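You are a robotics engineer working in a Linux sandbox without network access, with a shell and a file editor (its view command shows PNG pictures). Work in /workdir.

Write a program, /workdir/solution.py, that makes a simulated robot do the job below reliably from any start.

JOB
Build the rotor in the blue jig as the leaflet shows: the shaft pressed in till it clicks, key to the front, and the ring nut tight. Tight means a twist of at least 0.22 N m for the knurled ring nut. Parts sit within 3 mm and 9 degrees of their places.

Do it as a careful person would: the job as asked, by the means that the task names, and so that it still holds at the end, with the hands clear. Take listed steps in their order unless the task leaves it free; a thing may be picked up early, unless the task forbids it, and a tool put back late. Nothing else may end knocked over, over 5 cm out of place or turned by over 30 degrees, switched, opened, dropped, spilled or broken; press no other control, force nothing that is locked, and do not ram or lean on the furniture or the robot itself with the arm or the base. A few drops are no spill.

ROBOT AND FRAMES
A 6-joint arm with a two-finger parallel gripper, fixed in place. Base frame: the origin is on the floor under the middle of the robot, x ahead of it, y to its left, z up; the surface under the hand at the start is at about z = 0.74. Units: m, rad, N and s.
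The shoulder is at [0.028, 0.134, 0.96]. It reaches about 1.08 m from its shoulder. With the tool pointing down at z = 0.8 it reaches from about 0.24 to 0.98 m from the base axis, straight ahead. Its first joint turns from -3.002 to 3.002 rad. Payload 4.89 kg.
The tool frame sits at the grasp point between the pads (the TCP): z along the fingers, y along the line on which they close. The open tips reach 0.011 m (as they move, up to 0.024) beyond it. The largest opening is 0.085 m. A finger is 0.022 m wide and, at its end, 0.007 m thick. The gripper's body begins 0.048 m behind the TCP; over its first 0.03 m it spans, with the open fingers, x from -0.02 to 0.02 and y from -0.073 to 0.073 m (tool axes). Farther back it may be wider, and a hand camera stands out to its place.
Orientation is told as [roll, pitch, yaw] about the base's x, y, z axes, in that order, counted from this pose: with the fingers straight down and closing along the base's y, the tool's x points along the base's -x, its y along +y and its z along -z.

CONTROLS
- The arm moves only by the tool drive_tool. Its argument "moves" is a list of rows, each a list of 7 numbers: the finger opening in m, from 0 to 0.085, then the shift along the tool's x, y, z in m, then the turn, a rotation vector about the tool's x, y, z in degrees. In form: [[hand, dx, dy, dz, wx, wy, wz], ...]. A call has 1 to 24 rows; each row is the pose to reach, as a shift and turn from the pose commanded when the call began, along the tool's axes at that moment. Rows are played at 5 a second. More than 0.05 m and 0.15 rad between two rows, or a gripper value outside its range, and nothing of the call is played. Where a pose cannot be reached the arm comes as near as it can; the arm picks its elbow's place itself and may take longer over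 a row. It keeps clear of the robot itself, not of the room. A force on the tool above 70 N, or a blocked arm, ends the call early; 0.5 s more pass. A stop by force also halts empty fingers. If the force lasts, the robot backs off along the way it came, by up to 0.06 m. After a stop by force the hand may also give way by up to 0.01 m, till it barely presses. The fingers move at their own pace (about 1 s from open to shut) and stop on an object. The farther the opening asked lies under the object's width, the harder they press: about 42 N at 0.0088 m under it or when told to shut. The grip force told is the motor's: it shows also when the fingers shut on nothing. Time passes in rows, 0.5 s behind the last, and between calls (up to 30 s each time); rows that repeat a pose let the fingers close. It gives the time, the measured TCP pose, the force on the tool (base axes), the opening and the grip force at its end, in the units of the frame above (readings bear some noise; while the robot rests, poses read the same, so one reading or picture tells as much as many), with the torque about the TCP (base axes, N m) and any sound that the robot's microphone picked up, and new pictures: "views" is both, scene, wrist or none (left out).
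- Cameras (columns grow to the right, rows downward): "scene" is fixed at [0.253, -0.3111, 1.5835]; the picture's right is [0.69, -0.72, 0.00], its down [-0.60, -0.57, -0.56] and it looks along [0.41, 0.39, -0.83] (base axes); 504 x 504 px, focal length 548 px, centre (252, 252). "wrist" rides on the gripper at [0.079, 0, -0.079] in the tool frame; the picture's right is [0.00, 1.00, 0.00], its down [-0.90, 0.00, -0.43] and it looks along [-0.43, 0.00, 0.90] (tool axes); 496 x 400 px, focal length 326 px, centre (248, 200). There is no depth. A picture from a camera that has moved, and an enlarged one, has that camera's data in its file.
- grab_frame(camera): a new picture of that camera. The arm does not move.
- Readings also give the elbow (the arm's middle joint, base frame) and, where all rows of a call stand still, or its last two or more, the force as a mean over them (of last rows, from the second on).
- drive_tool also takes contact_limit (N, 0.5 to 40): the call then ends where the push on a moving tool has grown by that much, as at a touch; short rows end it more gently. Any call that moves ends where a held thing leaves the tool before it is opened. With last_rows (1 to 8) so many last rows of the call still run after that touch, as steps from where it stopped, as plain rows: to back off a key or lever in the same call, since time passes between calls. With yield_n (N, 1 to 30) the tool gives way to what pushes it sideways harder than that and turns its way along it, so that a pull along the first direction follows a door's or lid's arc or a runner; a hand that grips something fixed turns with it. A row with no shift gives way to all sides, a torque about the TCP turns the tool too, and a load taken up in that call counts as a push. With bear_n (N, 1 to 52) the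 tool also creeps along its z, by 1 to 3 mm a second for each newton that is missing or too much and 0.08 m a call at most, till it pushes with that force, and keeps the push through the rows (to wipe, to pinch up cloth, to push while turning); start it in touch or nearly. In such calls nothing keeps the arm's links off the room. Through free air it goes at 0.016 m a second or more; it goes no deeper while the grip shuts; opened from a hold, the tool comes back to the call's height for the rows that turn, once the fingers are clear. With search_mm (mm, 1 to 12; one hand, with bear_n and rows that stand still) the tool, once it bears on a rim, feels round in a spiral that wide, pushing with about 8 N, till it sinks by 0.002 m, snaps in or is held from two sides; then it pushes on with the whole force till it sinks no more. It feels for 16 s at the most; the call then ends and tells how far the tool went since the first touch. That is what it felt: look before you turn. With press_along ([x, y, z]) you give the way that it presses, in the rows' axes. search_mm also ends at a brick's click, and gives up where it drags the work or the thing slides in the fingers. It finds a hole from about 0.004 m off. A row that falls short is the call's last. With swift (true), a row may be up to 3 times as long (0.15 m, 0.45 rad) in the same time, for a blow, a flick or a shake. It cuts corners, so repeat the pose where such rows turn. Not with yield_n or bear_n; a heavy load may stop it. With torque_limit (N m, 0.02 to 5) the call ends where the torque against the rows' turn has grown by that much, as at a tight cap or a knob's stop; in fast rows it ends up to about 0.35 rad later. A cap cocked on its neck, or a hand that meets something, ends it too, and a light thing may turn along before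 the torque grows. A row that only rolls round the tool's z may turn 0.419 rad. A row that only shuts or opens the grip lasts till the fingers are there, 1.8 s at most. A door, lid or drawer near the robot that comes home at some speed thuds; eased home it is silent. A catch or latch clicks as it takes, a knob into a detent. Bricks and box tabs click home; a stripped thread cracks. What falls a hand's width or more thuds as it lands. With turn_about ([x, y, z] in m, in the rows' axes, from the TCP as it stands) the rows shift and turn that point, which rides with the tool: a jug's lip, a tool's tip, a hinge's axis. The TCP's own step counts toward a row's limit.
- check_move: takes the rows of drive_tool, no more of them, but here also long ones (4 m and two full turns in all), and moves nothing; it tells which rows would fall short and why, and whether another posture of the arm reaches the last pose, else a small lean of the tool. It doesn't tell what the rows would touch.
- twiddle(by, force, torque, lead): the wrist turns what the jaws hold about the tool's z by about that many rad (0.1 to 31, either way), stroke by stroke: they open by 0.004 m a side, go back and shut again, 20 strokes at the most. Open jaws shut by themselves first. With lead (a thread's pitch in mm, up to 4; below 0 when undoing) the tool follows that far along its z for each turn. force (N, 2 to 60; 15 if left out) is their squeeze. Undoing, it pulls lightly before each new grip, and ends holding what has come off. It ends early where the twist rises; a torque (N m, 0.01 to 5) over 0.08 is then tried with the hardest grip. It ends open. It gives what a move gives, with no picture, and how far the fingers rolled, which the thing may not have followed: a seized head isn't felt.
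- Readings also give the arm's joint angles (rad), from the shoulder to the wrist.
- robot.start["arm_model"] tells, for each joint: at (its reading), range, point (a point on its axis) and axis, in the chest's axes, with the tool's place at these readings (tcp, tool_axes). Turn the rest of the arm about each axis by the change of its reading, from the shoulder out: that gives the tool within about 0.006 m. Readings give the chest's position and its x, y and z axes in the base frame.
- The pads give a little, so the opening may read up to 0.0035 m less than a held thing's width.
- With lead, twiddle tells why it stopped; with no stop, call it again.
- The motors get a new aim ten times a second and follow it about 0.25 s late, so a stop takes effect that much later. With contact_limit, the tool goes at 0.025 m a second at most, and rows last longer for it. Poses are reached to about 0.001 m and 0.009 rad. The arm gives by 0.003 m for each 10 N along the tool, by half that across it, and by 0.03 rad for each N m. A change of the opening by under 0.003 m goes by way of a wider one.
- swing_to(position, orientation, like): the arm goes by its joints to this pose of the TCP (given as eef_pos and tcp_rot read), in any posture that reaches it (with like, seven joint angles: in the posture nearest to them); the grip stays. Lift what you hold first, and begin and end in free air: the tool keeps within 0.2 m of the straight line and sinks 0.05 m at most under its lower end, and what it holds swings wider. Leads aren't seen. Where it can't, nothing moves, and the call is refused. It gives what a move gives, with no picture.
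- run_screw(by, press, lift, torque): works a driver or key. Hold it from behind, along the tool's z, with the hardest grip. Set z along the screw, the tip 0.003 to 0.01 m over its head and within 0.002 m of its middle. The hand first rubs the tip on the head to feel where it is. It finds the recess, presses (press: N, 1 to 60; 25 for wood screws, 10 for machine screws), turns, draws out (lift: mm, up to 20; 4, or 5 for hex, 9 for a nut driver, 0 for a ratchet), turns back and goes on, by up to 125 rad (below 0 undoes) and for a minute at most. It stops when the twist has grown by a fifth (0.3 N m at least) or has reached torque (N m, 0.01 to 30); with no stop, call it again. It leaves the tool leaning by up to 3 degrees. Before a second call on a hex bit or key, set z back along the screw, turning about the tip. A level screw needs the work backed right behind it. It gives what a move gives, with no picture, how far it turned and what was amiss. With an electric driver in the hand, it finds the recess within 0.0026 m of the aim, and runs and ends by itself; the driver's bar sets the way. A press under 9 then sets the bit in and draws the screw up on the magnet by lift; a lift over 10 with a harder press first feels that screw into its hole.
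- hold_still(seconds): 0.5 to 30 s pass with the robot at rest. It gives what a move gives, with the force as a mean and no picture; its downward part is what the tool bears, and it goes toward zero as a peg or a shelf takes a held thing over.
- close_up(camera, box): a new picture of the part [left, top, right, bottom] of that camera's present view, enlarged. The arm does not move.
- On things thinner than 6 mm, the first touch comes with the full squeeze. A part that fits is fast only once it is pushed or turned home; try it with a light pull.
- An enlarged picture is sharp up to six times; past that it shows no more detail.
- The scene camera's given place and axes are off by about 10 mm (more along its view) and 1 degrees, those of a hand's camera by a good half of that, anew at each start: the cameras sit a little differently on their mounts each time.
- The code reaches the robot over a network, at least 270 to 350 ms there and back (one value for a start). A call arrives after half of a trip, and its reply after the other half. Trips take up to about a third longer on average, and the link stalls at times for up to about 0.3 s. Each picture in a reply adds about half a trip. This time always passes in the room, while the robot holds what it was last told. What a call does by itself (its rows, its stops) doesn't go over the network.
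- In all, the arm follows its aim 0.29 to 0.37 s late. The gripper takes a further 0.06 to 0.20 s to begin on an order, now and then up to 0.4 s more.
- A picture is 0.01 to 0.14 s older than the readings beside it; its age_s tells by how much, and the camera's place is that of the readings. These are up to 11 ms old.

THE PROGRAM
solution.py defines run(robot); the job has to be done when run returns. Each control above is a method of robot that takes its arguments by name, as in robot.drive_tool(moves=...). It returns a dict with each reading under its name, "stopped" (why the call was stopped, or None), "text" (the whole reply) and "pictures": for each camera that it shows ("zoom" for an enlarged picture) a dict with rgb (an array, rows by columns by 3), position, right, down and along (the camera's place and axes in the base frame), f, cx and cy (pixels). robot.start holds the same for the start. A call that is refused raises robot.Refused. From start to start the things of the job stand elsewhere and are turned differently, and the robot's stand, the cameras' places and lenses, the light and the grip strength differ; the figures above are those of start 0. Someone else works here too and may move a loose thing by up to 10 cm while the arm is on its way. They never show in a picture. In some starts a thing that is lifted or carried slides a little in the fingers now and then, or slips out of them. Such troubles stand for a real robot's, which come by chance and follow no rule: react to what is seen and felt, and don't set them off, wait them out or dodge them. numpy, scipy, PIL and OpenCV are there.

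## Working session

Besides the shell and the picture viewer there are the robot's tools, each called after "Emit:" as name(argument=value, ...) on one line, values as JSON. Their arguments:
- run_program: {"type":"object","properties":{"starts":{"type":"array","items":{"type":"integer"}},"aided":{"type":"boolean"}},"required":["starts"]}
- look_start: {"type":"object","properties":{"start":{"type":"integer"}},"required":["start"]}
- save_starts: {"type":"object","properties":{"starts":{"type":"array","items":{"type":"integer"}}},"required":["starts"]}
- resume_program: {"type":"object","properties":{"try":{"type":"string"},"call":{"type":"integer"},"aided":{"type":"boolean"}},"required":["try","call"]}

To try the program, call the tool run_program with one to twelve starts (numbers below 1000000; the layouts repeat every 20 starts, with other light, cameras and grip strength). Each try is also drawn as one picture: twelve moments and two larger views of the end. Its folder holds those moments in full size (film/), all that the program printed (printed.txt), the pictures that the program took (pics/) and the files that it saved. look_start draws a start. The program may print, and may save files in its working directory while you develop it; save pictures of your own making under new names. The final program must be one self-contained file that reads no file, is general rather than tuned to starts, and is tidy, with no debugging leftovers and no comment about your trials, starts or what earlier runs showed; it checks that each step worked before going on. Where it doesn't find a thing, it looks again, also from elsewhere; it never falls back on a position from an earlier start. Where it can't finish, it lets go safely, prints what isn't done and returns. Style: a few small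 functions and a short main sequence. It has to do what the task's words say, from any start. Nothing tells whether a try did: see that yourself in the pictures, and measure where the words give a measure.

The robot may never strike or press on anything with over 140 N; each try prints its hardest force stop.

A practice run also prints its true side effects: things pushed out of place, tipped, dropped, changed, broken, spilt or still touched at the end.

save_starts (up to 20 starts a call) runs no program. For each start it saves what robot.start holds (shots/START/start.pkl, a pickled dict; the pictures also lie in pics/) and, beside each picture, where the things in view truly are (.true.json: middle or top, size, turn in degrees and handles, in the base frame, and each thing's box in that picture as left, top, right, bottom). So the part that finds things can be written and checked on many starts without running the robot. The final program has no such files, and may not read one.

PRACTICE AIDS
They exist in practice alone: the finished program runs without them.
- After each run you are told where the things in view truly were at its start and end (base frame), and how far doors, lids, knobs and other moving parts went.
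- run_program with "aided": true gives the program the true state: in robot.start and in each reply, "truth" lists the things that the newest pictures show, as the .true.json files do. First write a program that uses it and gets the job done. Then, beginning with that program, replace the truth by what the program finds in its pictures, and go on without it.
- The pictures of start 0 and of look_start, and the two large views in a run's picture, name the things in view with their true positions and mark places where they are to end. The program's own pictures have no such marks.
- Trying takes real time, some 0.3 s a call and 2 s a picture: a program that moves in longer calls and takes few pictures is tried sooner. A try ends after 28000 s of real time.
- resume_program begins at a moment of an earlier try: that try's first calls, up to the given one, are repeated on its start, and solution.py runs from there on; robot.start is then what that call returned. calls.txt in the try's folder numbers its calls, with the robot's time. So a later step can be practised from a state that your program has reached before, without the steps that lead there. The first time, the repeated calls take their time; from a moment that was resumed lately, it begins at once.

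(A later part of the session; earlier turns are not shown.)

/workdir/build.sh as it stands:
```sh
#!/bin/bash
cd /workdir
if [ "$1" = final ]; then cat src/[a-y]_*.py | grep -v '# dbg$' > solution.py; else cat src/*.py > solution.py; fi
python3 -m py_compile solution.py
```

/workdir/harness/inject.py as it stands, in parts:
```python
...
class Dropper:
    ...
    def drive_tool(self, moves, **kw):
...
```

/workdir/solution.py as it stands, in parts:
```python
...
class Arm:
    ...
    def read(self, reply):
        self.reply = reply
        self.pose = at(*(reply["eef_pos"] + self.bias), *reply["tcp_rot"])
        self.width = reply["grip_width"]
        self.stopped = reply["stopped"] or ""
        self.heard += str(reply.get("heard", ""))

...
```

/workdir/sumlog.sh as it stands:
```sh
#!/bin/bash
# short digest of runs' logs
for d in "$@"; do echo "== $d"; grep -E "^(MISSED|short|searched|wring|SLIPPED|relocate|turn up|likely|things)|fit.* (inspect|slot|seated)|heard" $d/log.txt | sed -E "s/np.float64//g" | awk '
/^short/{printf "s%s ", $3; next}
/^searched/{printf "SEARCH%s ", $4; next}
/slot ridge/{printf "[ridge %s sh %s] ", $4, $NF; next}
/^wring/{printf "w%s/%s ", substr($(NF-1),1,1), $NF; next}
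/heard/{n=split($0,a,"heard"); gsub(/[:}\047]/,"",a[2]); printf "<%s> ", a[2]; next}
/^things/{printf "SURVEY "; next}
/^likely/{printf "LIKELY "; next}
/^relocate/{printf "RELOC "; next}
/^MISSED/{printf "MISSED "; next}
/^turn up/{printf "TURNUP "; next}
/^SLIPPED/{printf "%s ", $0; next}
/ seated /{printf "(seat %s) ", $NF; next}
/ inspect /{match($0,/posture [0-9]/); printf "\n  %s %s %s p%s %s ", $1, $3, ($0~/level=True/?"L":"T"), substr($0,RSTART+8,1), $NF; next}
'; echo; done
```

View /workdir/v/why0.png

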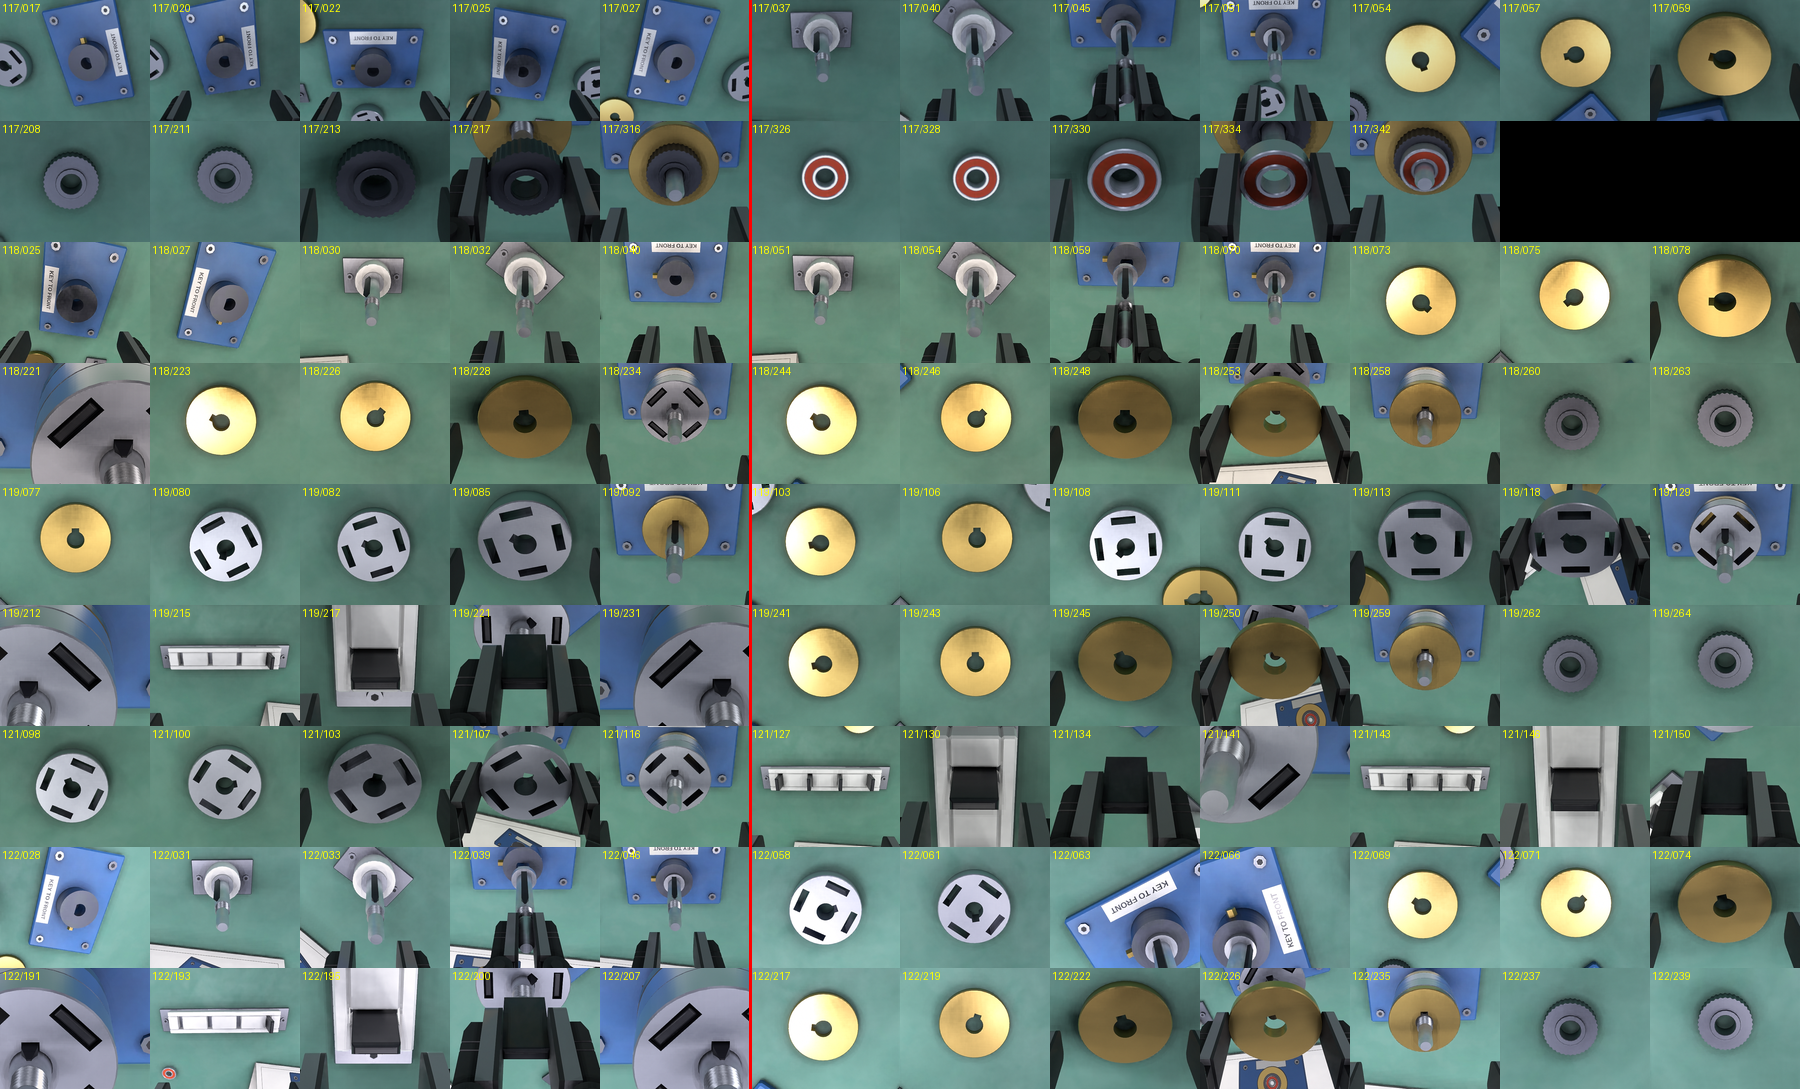

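View /workdir/v/why1.png

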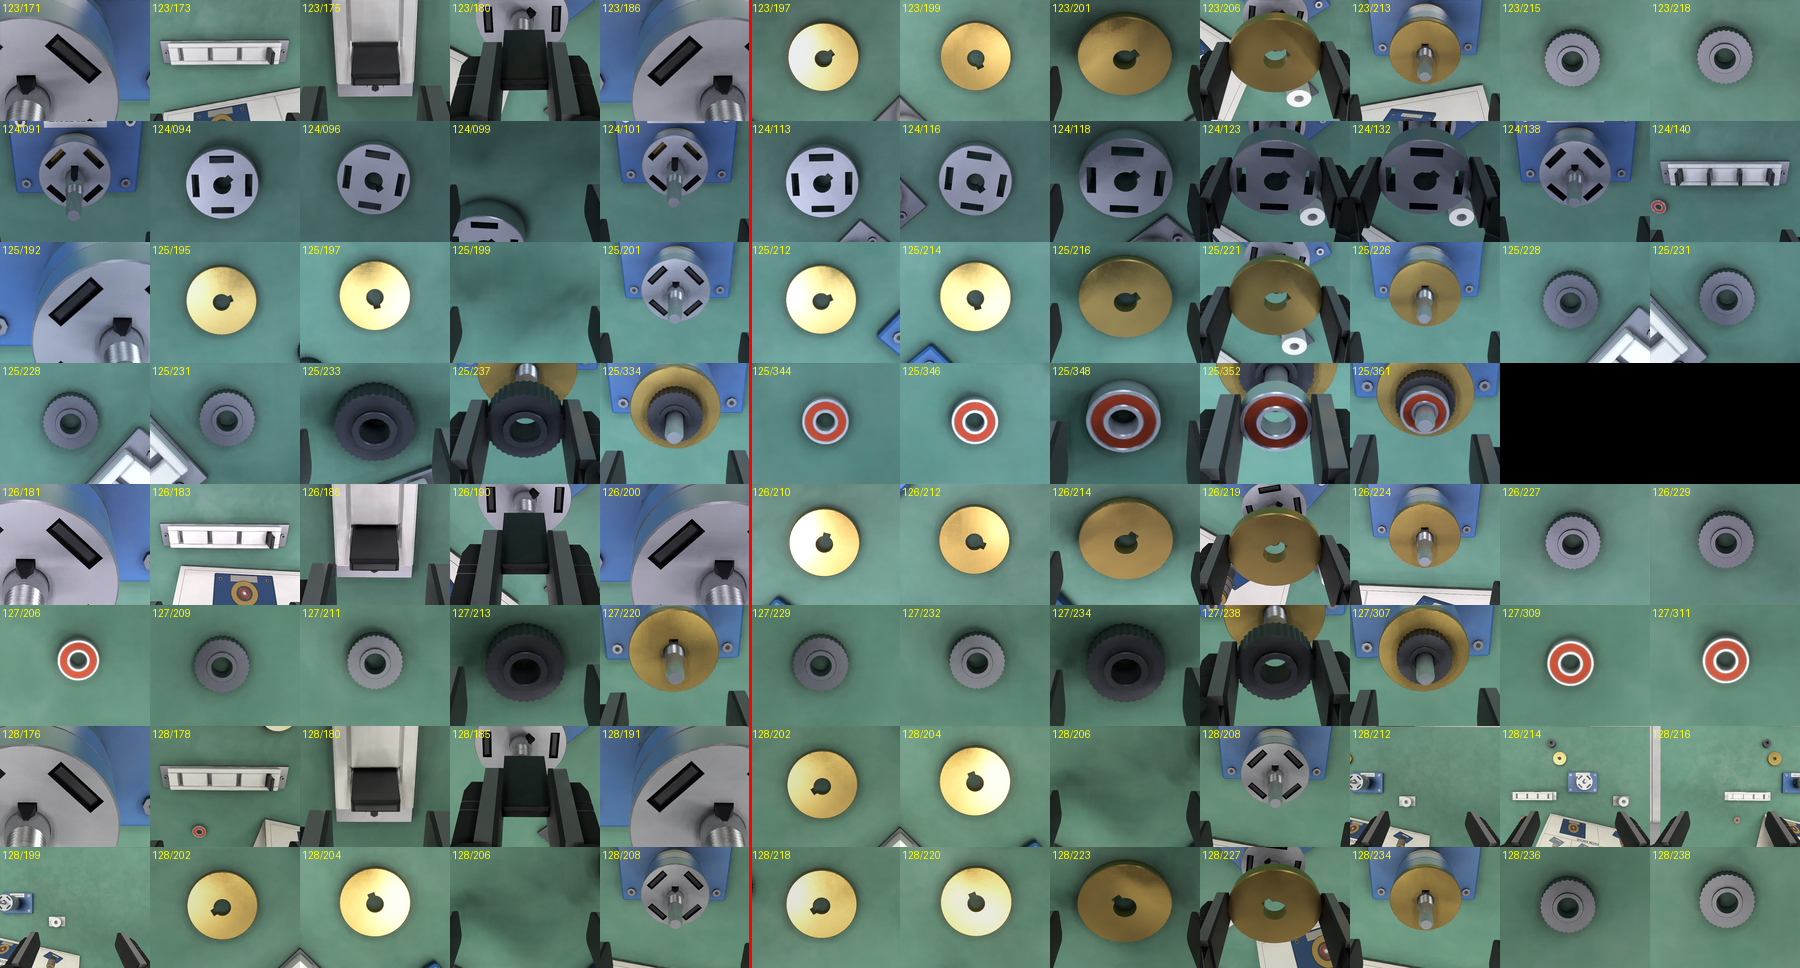

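```bash
cd /workdir && awk '$1>=284 && $1<=292' runs/043_start125/calls.txt; awk '$1>=264 && $1<=271' runs/043_start120/calls.txt; cat > harness/nut6.py <<'E'
import numpy as np
def nut(r):
    T = r.get("truth") or []
    T = T.get("things", []) if isinstance(T, dict) else T
    return [(t["yaw"], t["centre"]) for t in T if "nut" in t["name"]]
def run(robot):
    s = robot.start
    w = s["grip_width"]
    print("t", s["t"], s["eef_pos"], np.degrees(s["tcp_rot"][2]).round(), w, nut(robot.grab_frame(camera="wrist")))
    robot.drive_tool(moves=[[w, 0, 0, 0, 0, 0, -8 * k] for k in range(1, 16)])
    robot.drive_tool(moves=[[0] * 7] * 2)
    for k in range(12):
        r = robot.drive_tool(moves=[[0, 0, 0, 0, 0, 0, 1.5]] * 3, views="wrist")
        print(f"yaw {np.degrees(r['tcp_rot'][2]):.1f} Mz {r['moment'][2]} g {r['grasp_force']} nut", nut(r)[0][0] if nut(r) else None, r["stopped"] or "")
E
cp harness/nut6.py solution.py
```

```text
284 691.5 s drive_tool
285 693.1 s drive_tool
286 695.6 s drive_tool
287 697.3 s drive_tool
288 698.6 s drive_tool
289 703.1 s drive_tool
290 703.4 s close_up
291 705.2 s drive_tool
292 708.7 s drive_tool
264 687.6 s drive_tool
265 690.2 s drive_tool
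266 692.8 s drive_tool
267 694.5 s drive_tool
268 695.9 s drive_tool
269 700.5 s drive_tool
270 700.8 s close_up
271 704.9 s drive_tool
```

Emit:
resume_program(try="043_start125", call=288, aided=true)

```text
start 125: the program ran to its end; ended at 724 s after 15 calls; force stops 0; side effects: ring nut is still touched; picture: runs/044_start125/film.png
truly, at the start (base frame, m): end ring middle [0.49, -0.066, 0.744], turned -75.0 degrees; lamination pack middle [0.741, -0.068, 0.749], turned -88.0 degrees; lamination pack middle [0.601, 0.187, 0.749], turned 12.0 degrees; end ring middle [0.538, -0.266, 0.744], turned 152.0 degrees; magnet block middle [0.69, -0.258, 0.761], turned -90.0 degrees; magnet block middle [0.69, -0.303, 0.761], turned -90.0 degrees; magnet block middle [0.69, -0.348, 0.761], turned -90.0 degrees; magnet block middle [0.69, -0.393, 0.761], turned -90.0 degrees; ball bearing middle [0.762, -0.378, 0.744], turned -118.0 degrees; rotor shaft middle [0.71, 0.06, 0.803], turned -50.0 degrees; knurled ring nut middle [0.634, -0.248, 0.746], turned 87.0 degrees
truly, at the end (base frame, m): end ring middle [0.63, -0.11, 0.788], turned -91.0 degrees; lamination pack middle [0.63, -0.11, 0.801], turned -93.0 degrees; lamination pack middle [0.63, -0.11, 0.819], turned -93.0 degrees; end ring middle [0.63, -0.11, 0.832], turned -93.0 degrees; rotor shaft middle [0.63, -0.11, 0.814], turned -90.0 degrees; knurled ring nut middle [0.63, -0.11, 0.842], turned 85.0 degrees; leaflet middle [0.935, 0.004, 0.873], turned -84.0 degrees
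t 698.6 [0.6293, -0.1112, 0.8643] -88.0 0.046 [(86.0, [0.63, -0.11, 0.842])]
yaw 31.0 Mz 0.27 g 30.5 nut 86.0 
yaw 29.7 Mz 0.28 g 31.1 nut 86.0 
yaw 28.2 Mz 0.31 g 30.7 nut 86.0 
yaw 26.4 Mz 0.23 g 30.5 nut 86.0 
yaw 25.3 Mz 0.3 g 31.1 nut 85.0 
yaw 23.5 Mz 0.21 g 30.5 nut 85.0 
yaw 22.0 Mz 0.14 g 30.6 nut 85.0 
yaw 20.6 Mz 0.2 g 31.1 nut 85.0 
yaw 19.3 Mz 0.3 g 30.7 nut 85.0 
yaw 17.6 Mz 0.26 g 30.5 nut 85.0 
yaw 16.1 Mz 0.32 g 31.3 nut 85.0 
yaw 14.6 Mz 0.3 g 31.0 nut 85.0
```

Emit:
resume_program(try="043_start120", call=268, aided=true)

```text
start 120: the program ran to its end; ended at 723 s after 15 calls; force stops 0; side effects: ring nut is still touched; picture: runs/045_start120/film.png
truly, at the start (base frame, m): end ring middle [0.645, 0.215, 0.744], turned -46.0 degrees; lamination pack middle [0.555, 0.045, 0.749], turned -112.0 degrees; lamination pack middle [0.601, 0.34, 0.749], turned 101.0 degrees; end ring middle [0.594, -0.064, 0.744], turned 15.0 degrees; magnet block middle [0.74, -0.108, 0.761], turned -90.0 degrees; magnet block middle [0.74, -0.153, 0.761], turned -90.0 degrees; magnet block middle [0.74, -0.198, 0.761], turned -90.0 degrees; magnet block middle [0.74, -0.243, 0.761], turned -90.0 degrees; ball bearing middle [0.659, -0.254, 0.744], turned 132.0 degrees; rotor shaft middle [0.76, 0.21, 0.803], turned -50.0 degrees; knurled ring nut middle [0.512, -0.181, 0.746], turned 84.0 degrees
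truly, at the end (base frame, m): end ring middle [0.68, 0.04, 0.832], turned -92.0 degrees; lamination pack middle [0.68, 0.04, 0.801], turned -91.0 degrees; lamination pack middle [0.68, 0.04, 0.819], turned -90.0 degrees; end ring middle [0.68, 0.04, 0.788], turned -91.0 degrees; ball bearing middle [0.659, -0.254, 0.744], turned 132.0 degrees; rotor shaft middle [0.68, 0.04, 0.814], turned -90.0 degrees; knurled ring nut middle [0.68, 0.04, 0.842], turned -64.0 degrees; leaflet middle [0.982, 0.122, 0.873], turned -90.0 degrees
t 695.9 [0.6806, 0.0402, 0.8644] -88.0 0.046 [(-63.0, [0.68, 0.04, 0.842])]
yaw 31.0 Mz 0.2 g 21.1 nut -63.0 
yaw 29.4 Mz 0.26 g 20.5 nut -63.0 
yaw 27.8 Mz 0.21 g 20.9 nut -63.0 
yaw 26.5 Mz 0.17 g 20.7 nut -63.0 
yaw 24.8 Mz 0.21 g 21.3 nut -63.0 
yaw 23.2 Mz 0.11 g 20.5 nut -63.0 
yaw 21.9 Mz 0.13 g 21.1 nut -63.0 
yaw 20.6 Mz 0.16 g 21.1 nut -63.0 
yaw 18.8 Mz 0.17 g 21.3 nut -63.0 
yaw 17.3 Mz 0.18 g 20.7 nut -63.0 
yaw 15.7 Mz 0.17 g 20.7 nut -63.0 
yaw 14.5 Mz 0.25 g 20.7 nut -63.0
```

```bash
cd /workdir && cp final_v10.py.bak solution.py && md5sum solution.py
```

```text
4471ab80a2ff54d2dab4a11cca343d64  solution.py
```

```bash
cd /workdir && ./build.sh && cat harness/inject3.py >> solution.py && echo '    raise RuntimeError("end of practice harness")' >> solution.py && python3 -m py_compile solution.py && tail -3 solution.py
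```

```text
def run(robot):
    _run(Dropper(robot))
    raise RuntimeError("end of practice harness")
```

Emit:
run_program(starts=[64,65,66,67,68,69,70,71], aided=true)

```text
start 64: the program crashed; ended at 1891 s after 656 calls; force stops 0; side effects: ring nut on the floor; ring nut was dropped, not set down; rotor pack was dropped, not set down; end ring was dropped, not set down; picture: runs/046_start64/film.png
truly, at the start (base frame, m): end ring middle [0.613, 0.094, 0.744], turned 87.0 degrees; lamination pack middle [0.786, -0.018, 0.749], turned 116.0 degrees; lamination pack middle [0.661, 0.243, 0.749], turned 176.0 degrees; end ring middle [0.579, -0.175, 0.744], turned -95.0 degrees; magnet block middle [0.74, -0.208, 0.761], turned -90.0 degrees; magnet block middle [0.74, -0.253, 0.761], turned -90.0 degrees; magnet block middle [0.74, -0.298, 0.761], turned -90.0 degrees; magnet block middle [0.74, -0.343, 0.761], turned -90.0 degrees; ball bearing middle [0.8, -0.39, 0.744], turned -156.0 degrees; rotor shaft middle [0.76, 0.11, 0.803], turned -50.0 degrees; knurled ring nut middle [0.641, -0.348, 0.746], turned 46.0 degrees
truly, at the end (base frame, m): end ring middle [0.68, -0.06, 0.832], turned -90.0 degrees; lamination pack middle [0.68, -0.06, 0.801], turned -89.0 degrees; lamination pack middle [0.68, -0.06, 0.819], turned -90.0 degrees; end ring middle [0.68, -0.06, 0.788], turned -90.0 degrees; ball bearing middle [0.8, -0.39, 0.744], turned -156.0 degrees; rotor shaft middle [0.68, -0.06, 0.814], turned -90.0 degrees; leaflet middle [1.007, -0.072, 0.873], turned -88.0 degrees
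Stopped: no ring nut was found. Not done: ring nut, ball bearing.
Traceback (most recent call last):
  File "solution.py", line 1357, in run
    raise RuntimeError("end of practice harness")
RuntimeError: end of practice harness

start 65: the program crashed; ended at 1070 s after 394 calls; force stops 0; side effects: none; picture: runs/046_start65/film.png
truly, at the start (base frame, m): end ring middle [0.49, -0.066, 0.744], turned -75.0 degrees; lamination pack middle [0.741, -0.068, 0.749], turned -88.0 degrees; lamination pack middle [0.601, 0.187, 0.749], turned 12.0 degrees; end ring middle [0.538, -0.266, 0.744], turned 152.0 degrees; magnet block middle [0.69, -0.258, 0.761], turned -90.0 degrees; magnet block middle [0.69, -0.303, 0.761], turned -90.0 degrees; magnet block middle [0.69, -0.348, 0.761], turned -90.0 degrees; magnet block middle [0.69, -0.393, 0.761], turned -90.0 degrees; ball bearing middle [0.762, -0.378, 0.744], turned -118.0 degrees; rotor shaft middle [0.71, 0.06, 0.803], turned -50.0 degrees; knurled ring nut middle [0.634, -0.248, 0.746], turned 87.0 degrees
truly, at the end (base frame, m): end ring middle [0.63, -0.11, 0.832], turned 90.0 degrees; lamination pack middle [0.63, -0.11, 0.801], turned -90.0 degrees; lamination pack middle [0.63, -0.11, 0.819], turned -90.0 degrees; end ring middle [0.63, -0.11, 0.788], turned -92.0 degrees; ball bearing middle [0.63, -0.11, 0.853], turned 135.0 degrees; rotor shaft middle [0.63, -0.11, 0.814], turned -90.0 degrees; knurled ring nut middle [0.63, -0.11, 0.842], turned 44.0 degrees; leaflet middle [0.935, 0.004, 0.873], turned -84.0 degrees
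The rotor is built.
Traceback (most recent call last):
  File "solution.py", line 1357, in run
    raise RuntimeError("end of practice harness")
RuntimeError: end of practice harness

start 66: the program crashed; ended at 1322 s after 522 calls; force stops 0; side effects: none; picture: runs/046_start66/film.png
truly, at the start (base frame, m): end ring middle [0.585, 0.071, 0.744], turned -154.0 degrees; lamination pack middle [0.461, 0.159, 0.749], turned -4.0 degrees; lamination pack middle [0.631, 0.29, 0.749], turned 25.0 degrees; end ring middle [0.499, -0.028, 0.744], turned 87.0 degrees; magnet block middle [0.69, -0.208, 0.761], turned -90.0 degrees; magnet block middle [0.69, -0.253, 0.761], turned -90.0 degrees; magnet block middle [0.69, -0.298, 0.761], turned -90.0 degrees; magnet block middle [0.69, -0.343, 0.761], turned -90.0 degrees; ball bearing middle [0.572, -0.351, 0.744], turned -20.0 degrees; rotor shaft middle [0.71, 0.11, 0.803], turned -50.0 degrees; knurled ring nut middle [0.505, -0.16, 0.746], turned 24.0 degrees
truly, at the end (base frame, m): end ring middle [0.63, -0.06, 0.788], turned -92.0 degrees; lamination pack middle [0.63, -0.06, 0.801], turned 88.0 degrees; lamination pack middle [0.63, -0.06, 0.819], turned -92.0 degrees; end ring middle [0.63, -0.06, 0.832], turned -91.0 degrees; ball bearing middle [0.63, -0.06, 0.853], turned -28.0 degrees; rotor shaft middle [0.63, -0.06, 0.814], turned -90.0 degrees; knurled ring nut middle [0.63, -0.06, 0.842], turned -1.0 degrees; leaflet middle [0.852, -0.146, 0.873], turned -93.0 degrees
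The rotor is built.
Traceback (most recent call last):
  File "solution.py", line 1357, in run
    raise RuntimeError("end of practice harness")
RuntimeError: end of practice harness

start 67: the program crashed; ended at 1427 s after 554 calls; force stops 0; side effects: none; picture: runs/046_start67/film.png
truly, at the start (base frame, m): end ring middle [0.65, 0.192, 0.744], turned -59.0 degrees; lamination pack middle [0.71, 0.354, 0.749], turned -134.0 degrees; lamination pack middle [0.801, -0.013, 0.749], turned 78.0 degrees; end ring middle [0.587, -0.113, 0.744], turned 156.0 degrees; magnet block middle [0.74, -0.157, 0.761], turned -90.0 degrees; magnet block middle [0.74, -0.202, 0.761], turned -90.0 degrees; magnet block middle [0.74, -0.247, 0.761], turned -90.0 degrees; magnet block middle [0.74, -0.292, 0.761], turned -90.0 degrees; ball bearing middle [0.512, -0.159, 0.744], turned 134.0 degrees; rotor shaft middle [0.76, 0.16, 0.803], turned -50.0 degrees; knurled ring nut middle [0.619, -0.276, 0.746], turned 52.0 degrees
truly, at the end (base frame, m): end ring middle [0.68, -0.01, 0.788], turned -91.0 degrees; lamination pack middle [0.68, -0.01, 0.819], turned -91.0 degrees; lamination pack middle [0.68, -0.01, 0.801], turned -93.0 degrees; end ring middle [0.68, -0.01, 0.832], turned -91.0 degrees; ball bearing middle [0.68, -0.01, 0.853], turned -100.0 degrees; rotor shaft middle [0.68, -0.01, 0.814], turned -90.0 degrees; knurled ring nut middle [0.68, -0.01, 0.842], turned 36.0 degrees; leaflet middle [0.993, 0.045, 0.873], turned -86.0 degrees
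The rotor is built.
Traceback (most recent call last):
  File "solution.py", line 1357, in run
    raise RuntimeError("end of practice harness")
RuntimeError: end of practice harness

start 68: the program crashed; ended at 1034 s after 413 calls; force stops 0; side effects: none; picture: runs/046_start68/film.png
truly, at the start (base frame, m): end ring middle [0.521, 0.301, 0.744], turned -98.0 degrees; lamination pack middle [0.411, 0.025, 0.749], turned -5.0 degrees; lamination pack middle [0.687, 0.419, 0.749], turned 140.0 degrees; end ring middle [0.543, -0.051, 0.744], turned -19.0 degrees; magnet block middle [0.64, -0.058, 0.761], turned -90.0 degrees; magnet block middle [0.64, -0.103, 0.761], turned -90.0 degrees; magnet block middle [0.64, -0.148, 0.761], turned -90.0 degrees; magnet block middle [0.64, -0.193, 0.761], turned -90.0 degrees; ball bearing middle [0.744, -0.17, 0.744], turned 4.0 degrees; rotor shaft middle [0.66, 0.26, 0.803], turned -50.0 degrees; knurled ring nut middle [0.411, -0.046, 0.746], turned 61.0 degrees; leaflet middle [0.857, 0.133, 0.873], turned -103.0 degrees
truly, at the end (base frame, m): end ring middle [0.58, 0.09, 0.788], turned -91.0 degrees; lamination pack middle [0.58, 0.09, 0.801], turned -91.0 degrees; lamination pack middle [0.58, 0.09, 0.819], turned -91.0 degrees; end ring middle [0.58, 0.09, 0.832], turned -92.0 degrees; ball bearing middle [0.58, 0.09, 0.853], turned 14.0 degrees; rotor shaft middle [0.58, 0.09, 0.814], turned -90.0 degrees; knurled ring nut middle [0.58, 0.09, 0.842], turned 37.0 degrees; leaflet middle [0.857, 0.133, 0.873], turned -103.0 degrees
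The rotor is built.
Traceback (most recent call last):
  File "solution.py", line 1357, in run
    raise RuntimeError("end of practice harness")
RuntimeError: end of practice harness

start 69: the program crashed; ended at 1209 s after 479 calls; force stops 0; side effects: none; picture: runs/046_start69/film.png
truly, at the start (base frame, m): end ring middle [0.611, 0.18, 0.744], turned -46.0 degrees; lamination pack middle [0.441, -0.082, 0.749], turned -160.0 degrees; lamination pack middle [0.851, 0.327, 0.749], turned 175.0 degrees; end ring middle [0.48, 0.034, 0.744], turned 175.0 degrees; magnet block middle [0.69, -0.158, 0.761], turned -90.0 degrees; magnet block middle [0.69, -0.203, 0.761], turned -90.0 degrees; magnet block middle [0.69, -0.248, 0.761], turned -90.0 degrees; magnet block middle [0.69, -0.293, 0.761], turned -90.0 degrees; ball bearing middle [0.573, -0.115, 0.744], turned 41.0 degrees; rotor shaft middle [0.71, 0.16, 0.803], turned -50.0 degrees; knurled ring nut middle [0.614, -0.248, 0.746], turned 129.0 degrees; leaflet middle [0.91, 0.033, 0.873], turned -93.0 degrees
truly, at the end (base frame, m): end ring middle [0.63, -0.01, 0.832], turned -90.0 degrees; lamination pack middle [0.63, -0.01, 0.801], turned -89.0 degrees; lamination pack middle [0.63, -0.01, 0.819], turned -90.0 degrees; end ring middle [0.63, -0.01, 0.788], turned -89.0 degrees; ball bearing middle [0.63, -0.01, 0.853], turned -29.0 degrees; rotor shaft middle [0.63, -0.01, 0.814], turned -90.0 degrees; knurled ring nut middle [0.63, -0.01, 0.842], turned 93.0 degrees; leaflet middle [0.91, 0.033, 0.873], turned -93.0 degrees
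The rotor is built.
Traceback (most recent call last):
  File "solution.py", line 1357, in run
    raise RuntimeError("end of practice harness")
RuntimeError: end of practice harness

start 70: the program crashed; ended at 2319 s after 874 calls; force stops 0; side effects: end ring was dropped, not set down; ring nut was dropped, not set down; rotor pack was dropped, not set down; picture: runs/046_start70/film.png
truly, at the start (base frame, m): end ring middle [0.682, 0.244, 0.744], turned 146.0 degrees; lamination pack middle [0.589, 0.214, 0.749], turned -166.0 degrees; lamination pack middle [0.687, 0.469, 0.749], turned -150.0 degrees; end ring middle [0.642, -0.013, 0.744], turned 53.0 degrees; magnet block middle [0.79, -0.058, 0.761], turned -90.0 degrees; magnet block middle [0.79, -0.103, 0.761], turned -90.0 degrees; magnet block middle [0.79, -0.148, 0.761], turned -90.0 degrees; magnet block middle [0.79, -0.193, 0.761], turned -90.0 degrees; ball bearing middle [0.857, -0.317, 0.744], turned -75.0 degrees; rotor shaft middle [0.81, 0.26, 0.803], turned -50.0 degrees; knurled ring nut middle [0.582, -0.138, 0.746], turned 59.0 degrees
truly, at the end (base frame, m): end ring middle [0.73, 0.09, 0.788], turned -94.0 degrees; lamination pack middle [0.73, 0.09, 0.819], turned -92.0 degrees; lamination pack middle [0.73, 0.09, 0.801], turned -91.0 degrees; end ring middle [0.73, 0.09, 0.832], turned -92.0 degrees; ball bearing middle [0.902, -0.185, 0.753], turned -101.0 degrees; rotor shaft middle [0.73, 0.09, 0.814], turned -90.0 degrees; knurled ring nut middle [0.73, 0.09, 0.842], turned 145.0 degrees; leaflet middle [0.988, 0.029, 0.873], turned -87.0 degrees
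Stopped: no ball bearing was found. Not done: ball bearing.
Traceback (most recent call last):
  File "solution.py", line 1357, in run
    raise RuntimeError("end of practice harness")
RuntimeError: end of practice harness

start 71: the program crashed; ended at 1299 s after 488 calls; force stops 0; side effects: end ring was dropped, not set down; rotor pack was dropped, not set down; ring nut was dropped, not set down; picture: runs/046_start71/film.png
truly, at the start (base frame, m): end ring middle [0.651, 0.16, 0.744], turned -92.0 degrees; lamination pack middle [0.518, 0.049, 0.749], turned -68.0 degrees; lamination pack middle [0.524, 0.306, 0.749], turned -54.0 degrees; end ring middle [0.569, -0.154, 0.744], turned -134.0 degrees; magnet block middle [0.74, -0.157, 0.761], turned -90.0 degrees; magnet block middle [0.74, -0.202, 0.761], turned -90.0 degrees; magnet block middle [0.74, -0.247, 0.761], turned -90.0 degrees; magnet block middle [0.74, -0.292, 0.761], turned -90.0 degrees; ball bearing middle [0.754, -0.458, 0.744], turned 15.0 degrees; rotor shaft middle [0.76, 0.16, 0.803], turned -50.0 degrees; knurled ring nut middle [0.667, -0.191, 0.746], turned 45.0 degrees; leaflet middle [0.996, 0.097, 0.873], turned -87.0 degrees
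truly, at the end (base frame, m): end ring middle [0.68, -0.01, 0.832], turned -92.0 degrees; lamination pack middle [0.68, -0.01, 0.801], turned -92.0 degrees; lamination pack middle [0.68, -0.01, 0.819], turned -91.0 degrees; end ring middle [0.68, -0.01, 0.788], turned -87.0 degrees; ball bearing middle [0.68, -0.01, 0.853], turned -6.0 degrees; rotor shaft middle [0.68, -0.01, 0.814], turned -90.0 degrees; knurled ring nut middle [0.68, -0.01, 0.842], turned 19.0 degrees; leaflet middle [0.996, 0.097, 0.873], turned -87.0 degrees
The rotor is built.
Traceback (most recent call last):
  File "solution.py", line 1357, in run
    raise RuntimeError("end of practice harness")
RuntimeError: end of practice harness
```

```bash
cd /workdir && cp final_v10.py.bak solution.py && ./sumlog.sh runs/046_start* | grep -oE "^== .*|MISSED|SLIPPED|RELOC|TURNUP|LIKELY" | tr '\n' ' ' | sed 's/== /\n/g'
```

```text
runs/046_start64 SLIPPED LIKELY LIKELY LIKELY RELOC SLIPPED RELOC SLIPPED SLIPPED LIKELY RELOC TURNUP SLIPPED LIKELY LIKELY LIKELY 
runs/046_start65 SLIPPED SLIPPED SLIPPED SLIPPED LIKELY RELOC TURNUP LIKELY RELOC SLIPPED SLIPPED LIKELY RELOC 
runs/046_start66 SLIPPED LIKELY RELOC TURNUP SLIPPED SLIPPED SLIPPED LIKELY RELOC TURNUP SLIPPED SLIPPED SLIPPED 
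runs/046_start67 SLIPPED LIKELY RELOC TURNUP SLIPPED SLIPPED RELOC SLIPPED SLIPPED LIKELY RELOC TURNUP LIKELY RELOC SLIPPED SLIPPED 
runs/046_start68 SLIPPED SLIPPED SLIPPED SLIPPED LIKELY RELOC TURNUP LIKELY RELOC SLIPPED SLIPPED 
runs/046_start69 SLIPPED LIKELY RELOC TURNUP SLIPPED SLIPPED SLIPPED LIKELY RELOC MISSED RELOC TURNUP SLIPPED SLIPPED LIKELY RELOC 
runs/046_start70 SLIPPED LIKELY SLIPPED SLIPPED LIKELY RELOC SLIPPED LIKELY RELOC TURNUP LIKELY RELOC SLIPPED RELOC TURNUP TURNUP SLIPPED LIKELY RELOC MISSED RELOC SLIPPED LIKELY RELOC MISSED RELOC MISSED RELOC MISSED LIKELY LIKELY RELOC MISSED RELOC MISSED RELOC MISSED RELOC MISSED RELOC MISSED 
runs/046_start71 SLIPPED LIKELY RELOC TURNUP SLIPPED SLIPPED SLIPPED SLIPPED SLIPPED LIKELY 
```

```bash
cd /workdir && md5sum solution.py final_v10.py.bak runs/043_start117/solution.py && wc -l solution.py && python3 -c "import ast;ast.parse(open('solution.py').read());print('parses')" && grep -nE "open\(|pickle|np\.load|imread|imwrite|dbg|truth|time\.sleep" solution.py; echo ---; ls runs/046_start70; echo; cat runs/046_start70/printed.txt | tail -40
```

```text
4471ab80a2ff54d2dab4a11cca343d64  solution.py
4471ab80a2ff54d2dab4a11cca343d64  final_v10.py.bak
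4471ab80a2ff54d2dab4a11cca343d64  runs/043_start117/solution.py
1251 solution.py
parses
---
calls.txt
film
film.png
fit001.pkl
fit002.pkl
fit003.pkl
fit004.pkl
fit005.pkl
fit006.pkl
fit007.pkl
fit008.pkl
fit009.pkl
fit010.pkl
fit011.pkl
fit012.pkl
fit013.pkl
fit014.pkl
fit015.pkl
fit016.pkl
fit017.pkl
fit018.pkl
fit019.pkl
fit020.pkl
fit021.pkl
fit022.pkl
fit023.pkl
fit024.pkl
fit025.pkl
fit026.pkl
fit027.pkl
fit028.pkl
fit029.pkl
fit030.pkl
fit031.pkl
fit032.pkl
fit033.pkl
fit034.pkl
fit035.pkl
fit036.pkl
fit037.pkl
fit038.pkl
fit039.pkl
fit040.pkl
fit041.pkl
fit042.pkl
fit043.pkl
fit044.pkl
fit045.pkl
fit046.pkl
fit047.pkl
fit048.pkl
fit049.pkl
fit050.pkl
fit051.pkl
fit052.pkl
fit053.pkl
fit054.pkl
fit055.pkl
fit056.pkl
fit057.pkl
fit058.pkl
fit059.pkl
fit060.pkl
fit061.pkl
fit062.pkl
fit063.pkl
fit064.pkl
fit065.pkl
fit066.pkl
fit067.pkl
fit068.pkl
fit069.pkl
fit070.pkl
fit071.pkl
fit072.pkl
fit073.pkl
fit074.pkl
fit075.pkl
fit076.pkl
fit077.pkl
fit078.pkl
fit079.pkl
fit080.pkl
fit081.pkl
fit082.pkl
fit083.pkl
fit084.pkl
fit085.pkl
fit086.pkl
fit087.pkl
fit088.pkl
fit089.pkl
fit090.pkl
fit091.pkl
fit092.pkl
fit093.pkl
fit094.pkl
fit095.pkl
fit096.pkl
fit097.pkl
fit098.pkl
fit099.pkl
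fit100.pkl
fit101.pkl
fit102.pkl
fit103.pkl
fit104.pkl
fit105.pkl
fit106.pkl
fit107.pkl
fit108.pkl
fit109.pkl
fit110.pkl
fit111.pkl
fit112.pkl
fit113.pkl
fit114.pkl
fit115.pkl
fit116.pkl
fit117.pkl
fit118.pkl
fit119.pkl
fit120.pkl
fit121.pkl
fit122.pkl
fit123.pkl
fit124.pkl
fit125.pkl
fit126.pkl
fit127.pkl
fit128.pkl
fit129.pkl
fit130.pkl
fit131.pkl
fit132.pkl
fit133.pkl
fit134.pkl
fit135.pkl
fit136.pkl
fit137.pkl
fit138.pkl
fit139.pkl
fit140.pkl
fit141.pkl
fit142.pkl
fit143.pkl
fit144.pkl
fit145.pkl
fit146.pkl
fit147.pkl
fit148.pkl
fit149.pkl
fit150.pkl
fit151.pkl
fit152.pkl
fit153.pkl
fit154.pkl
fit155.pkl
fit156.pkl
fit157.pkl
fit158.pkl
fit159.pkl
fit160.pkl
fit161.pkl
fit162.pkl
fit163.pkl
fit164.pkl
fit165.pkl
fit166.pkl
fit167.pkl
fit168.pkl
fit169.pkl
fit170.pkl
fit171.pkl
fit172.pkl
fit173.pkl
fit174.pkl
fit175.pkl
fit176.pkl
fit177.pkl
fit178.pkl
fit179.pkl
fit180.pkl
fit181.pkl
fit182.pkl
fit183.pkl
fit184.pkl
fit185.pkl
fit186.pkl
fit187.pkl
log.txt
pics
printed.txt
side023.pkl
side025.pkl
side027.pkl
side029.pkl
side035.pkl
side039.pkl
side043.pkl
side047.pkl
side051.pkl
side052.pkl
side071.pkl
side072.pkl
side073.pkl
side077.pkl
side079.pkl
side083.pkl
side087.pkl
side088.pkl
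side089.pkl
side090.pkl
side094.pkl
side098.pkl
side100.pkl
side102.pkl
side104.pkl
side106.pkl
side108.pkl
side110.pkl
side112.pkl
side114.pkl
side118.pkl
side120.pkl
side122.pkl
side124.pkl
side126.pkl
side128.pkl
side130.pkl
side132.pkl
side134.pkl
side136.pkl
side138.pkl
side140.pkl
side142.pkl
side144.pkl
side146.pkl
side148.pkl
side150.pkl
side152.pkl
side154.pkl
side156.pkl
side158.pkl
side160.pkl
side162.pkl
side164.pkl
side166.pkl
side168.pkl
side170.pkl
side172.pkl
side174.pkl
side176.pkl
side178.pkl
side180.pkl
side182.pkl
side184.pkl
side186.pkl
solution.py
survey01_0.pkl
survey02_0.pkl
survey02_1.pkl
survey02_2.pkl
survey03_0.pkl
survey03_1.pkl
survey03_2.pkl
survey04_0.pkl
survey04_1.pkl
survey04_2.pkl
survey05_0.pkl
survey05_1.pkl
survey05_2.pkl
survey06_0.pkl
survey06_1.pkl
survey06_2.pkl
survey07_0.pkl
survey07_1.pkl
survey07_2.pkl
survey08_0.pkl
survey08_1.pkl
survey08_2.pkl
survey09_0.pkl
survey09_1.pkl
survey09_2.pkl
survey10_0.pkl
survey10_1.pkl
survey10_2.pkl
survey11_0.pkl
survey11_1.pkl
survey11_2.pkl
survey12_0.pkl
survey12_1.pkl
survey12_2.pkl
survey13_0.pkl
survey13_1.pkl
survey13_2.pkl
survey14_0.pkl
survey14_1.pkl
survey14_2.pkl
survey15_0.pkl
survey15_1.pkl
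survey15_2.pkl
survey16_0.pkl
survey16_1.pkl
survey16_2.pkl
survey17_0.pkl
survey17_1.pkl
survey17_2.pkl
survey18_0.pkl
survey18_1.pkl
survey18_2.pkl

Stopped: no ball bearing was found. Not done: ball bearing.
Traceback (most recent call last):
  File "solution.py", line 1357, in run
    raise RuntimeError("end of practice harness")
RuntimeError: end of practice harness
```

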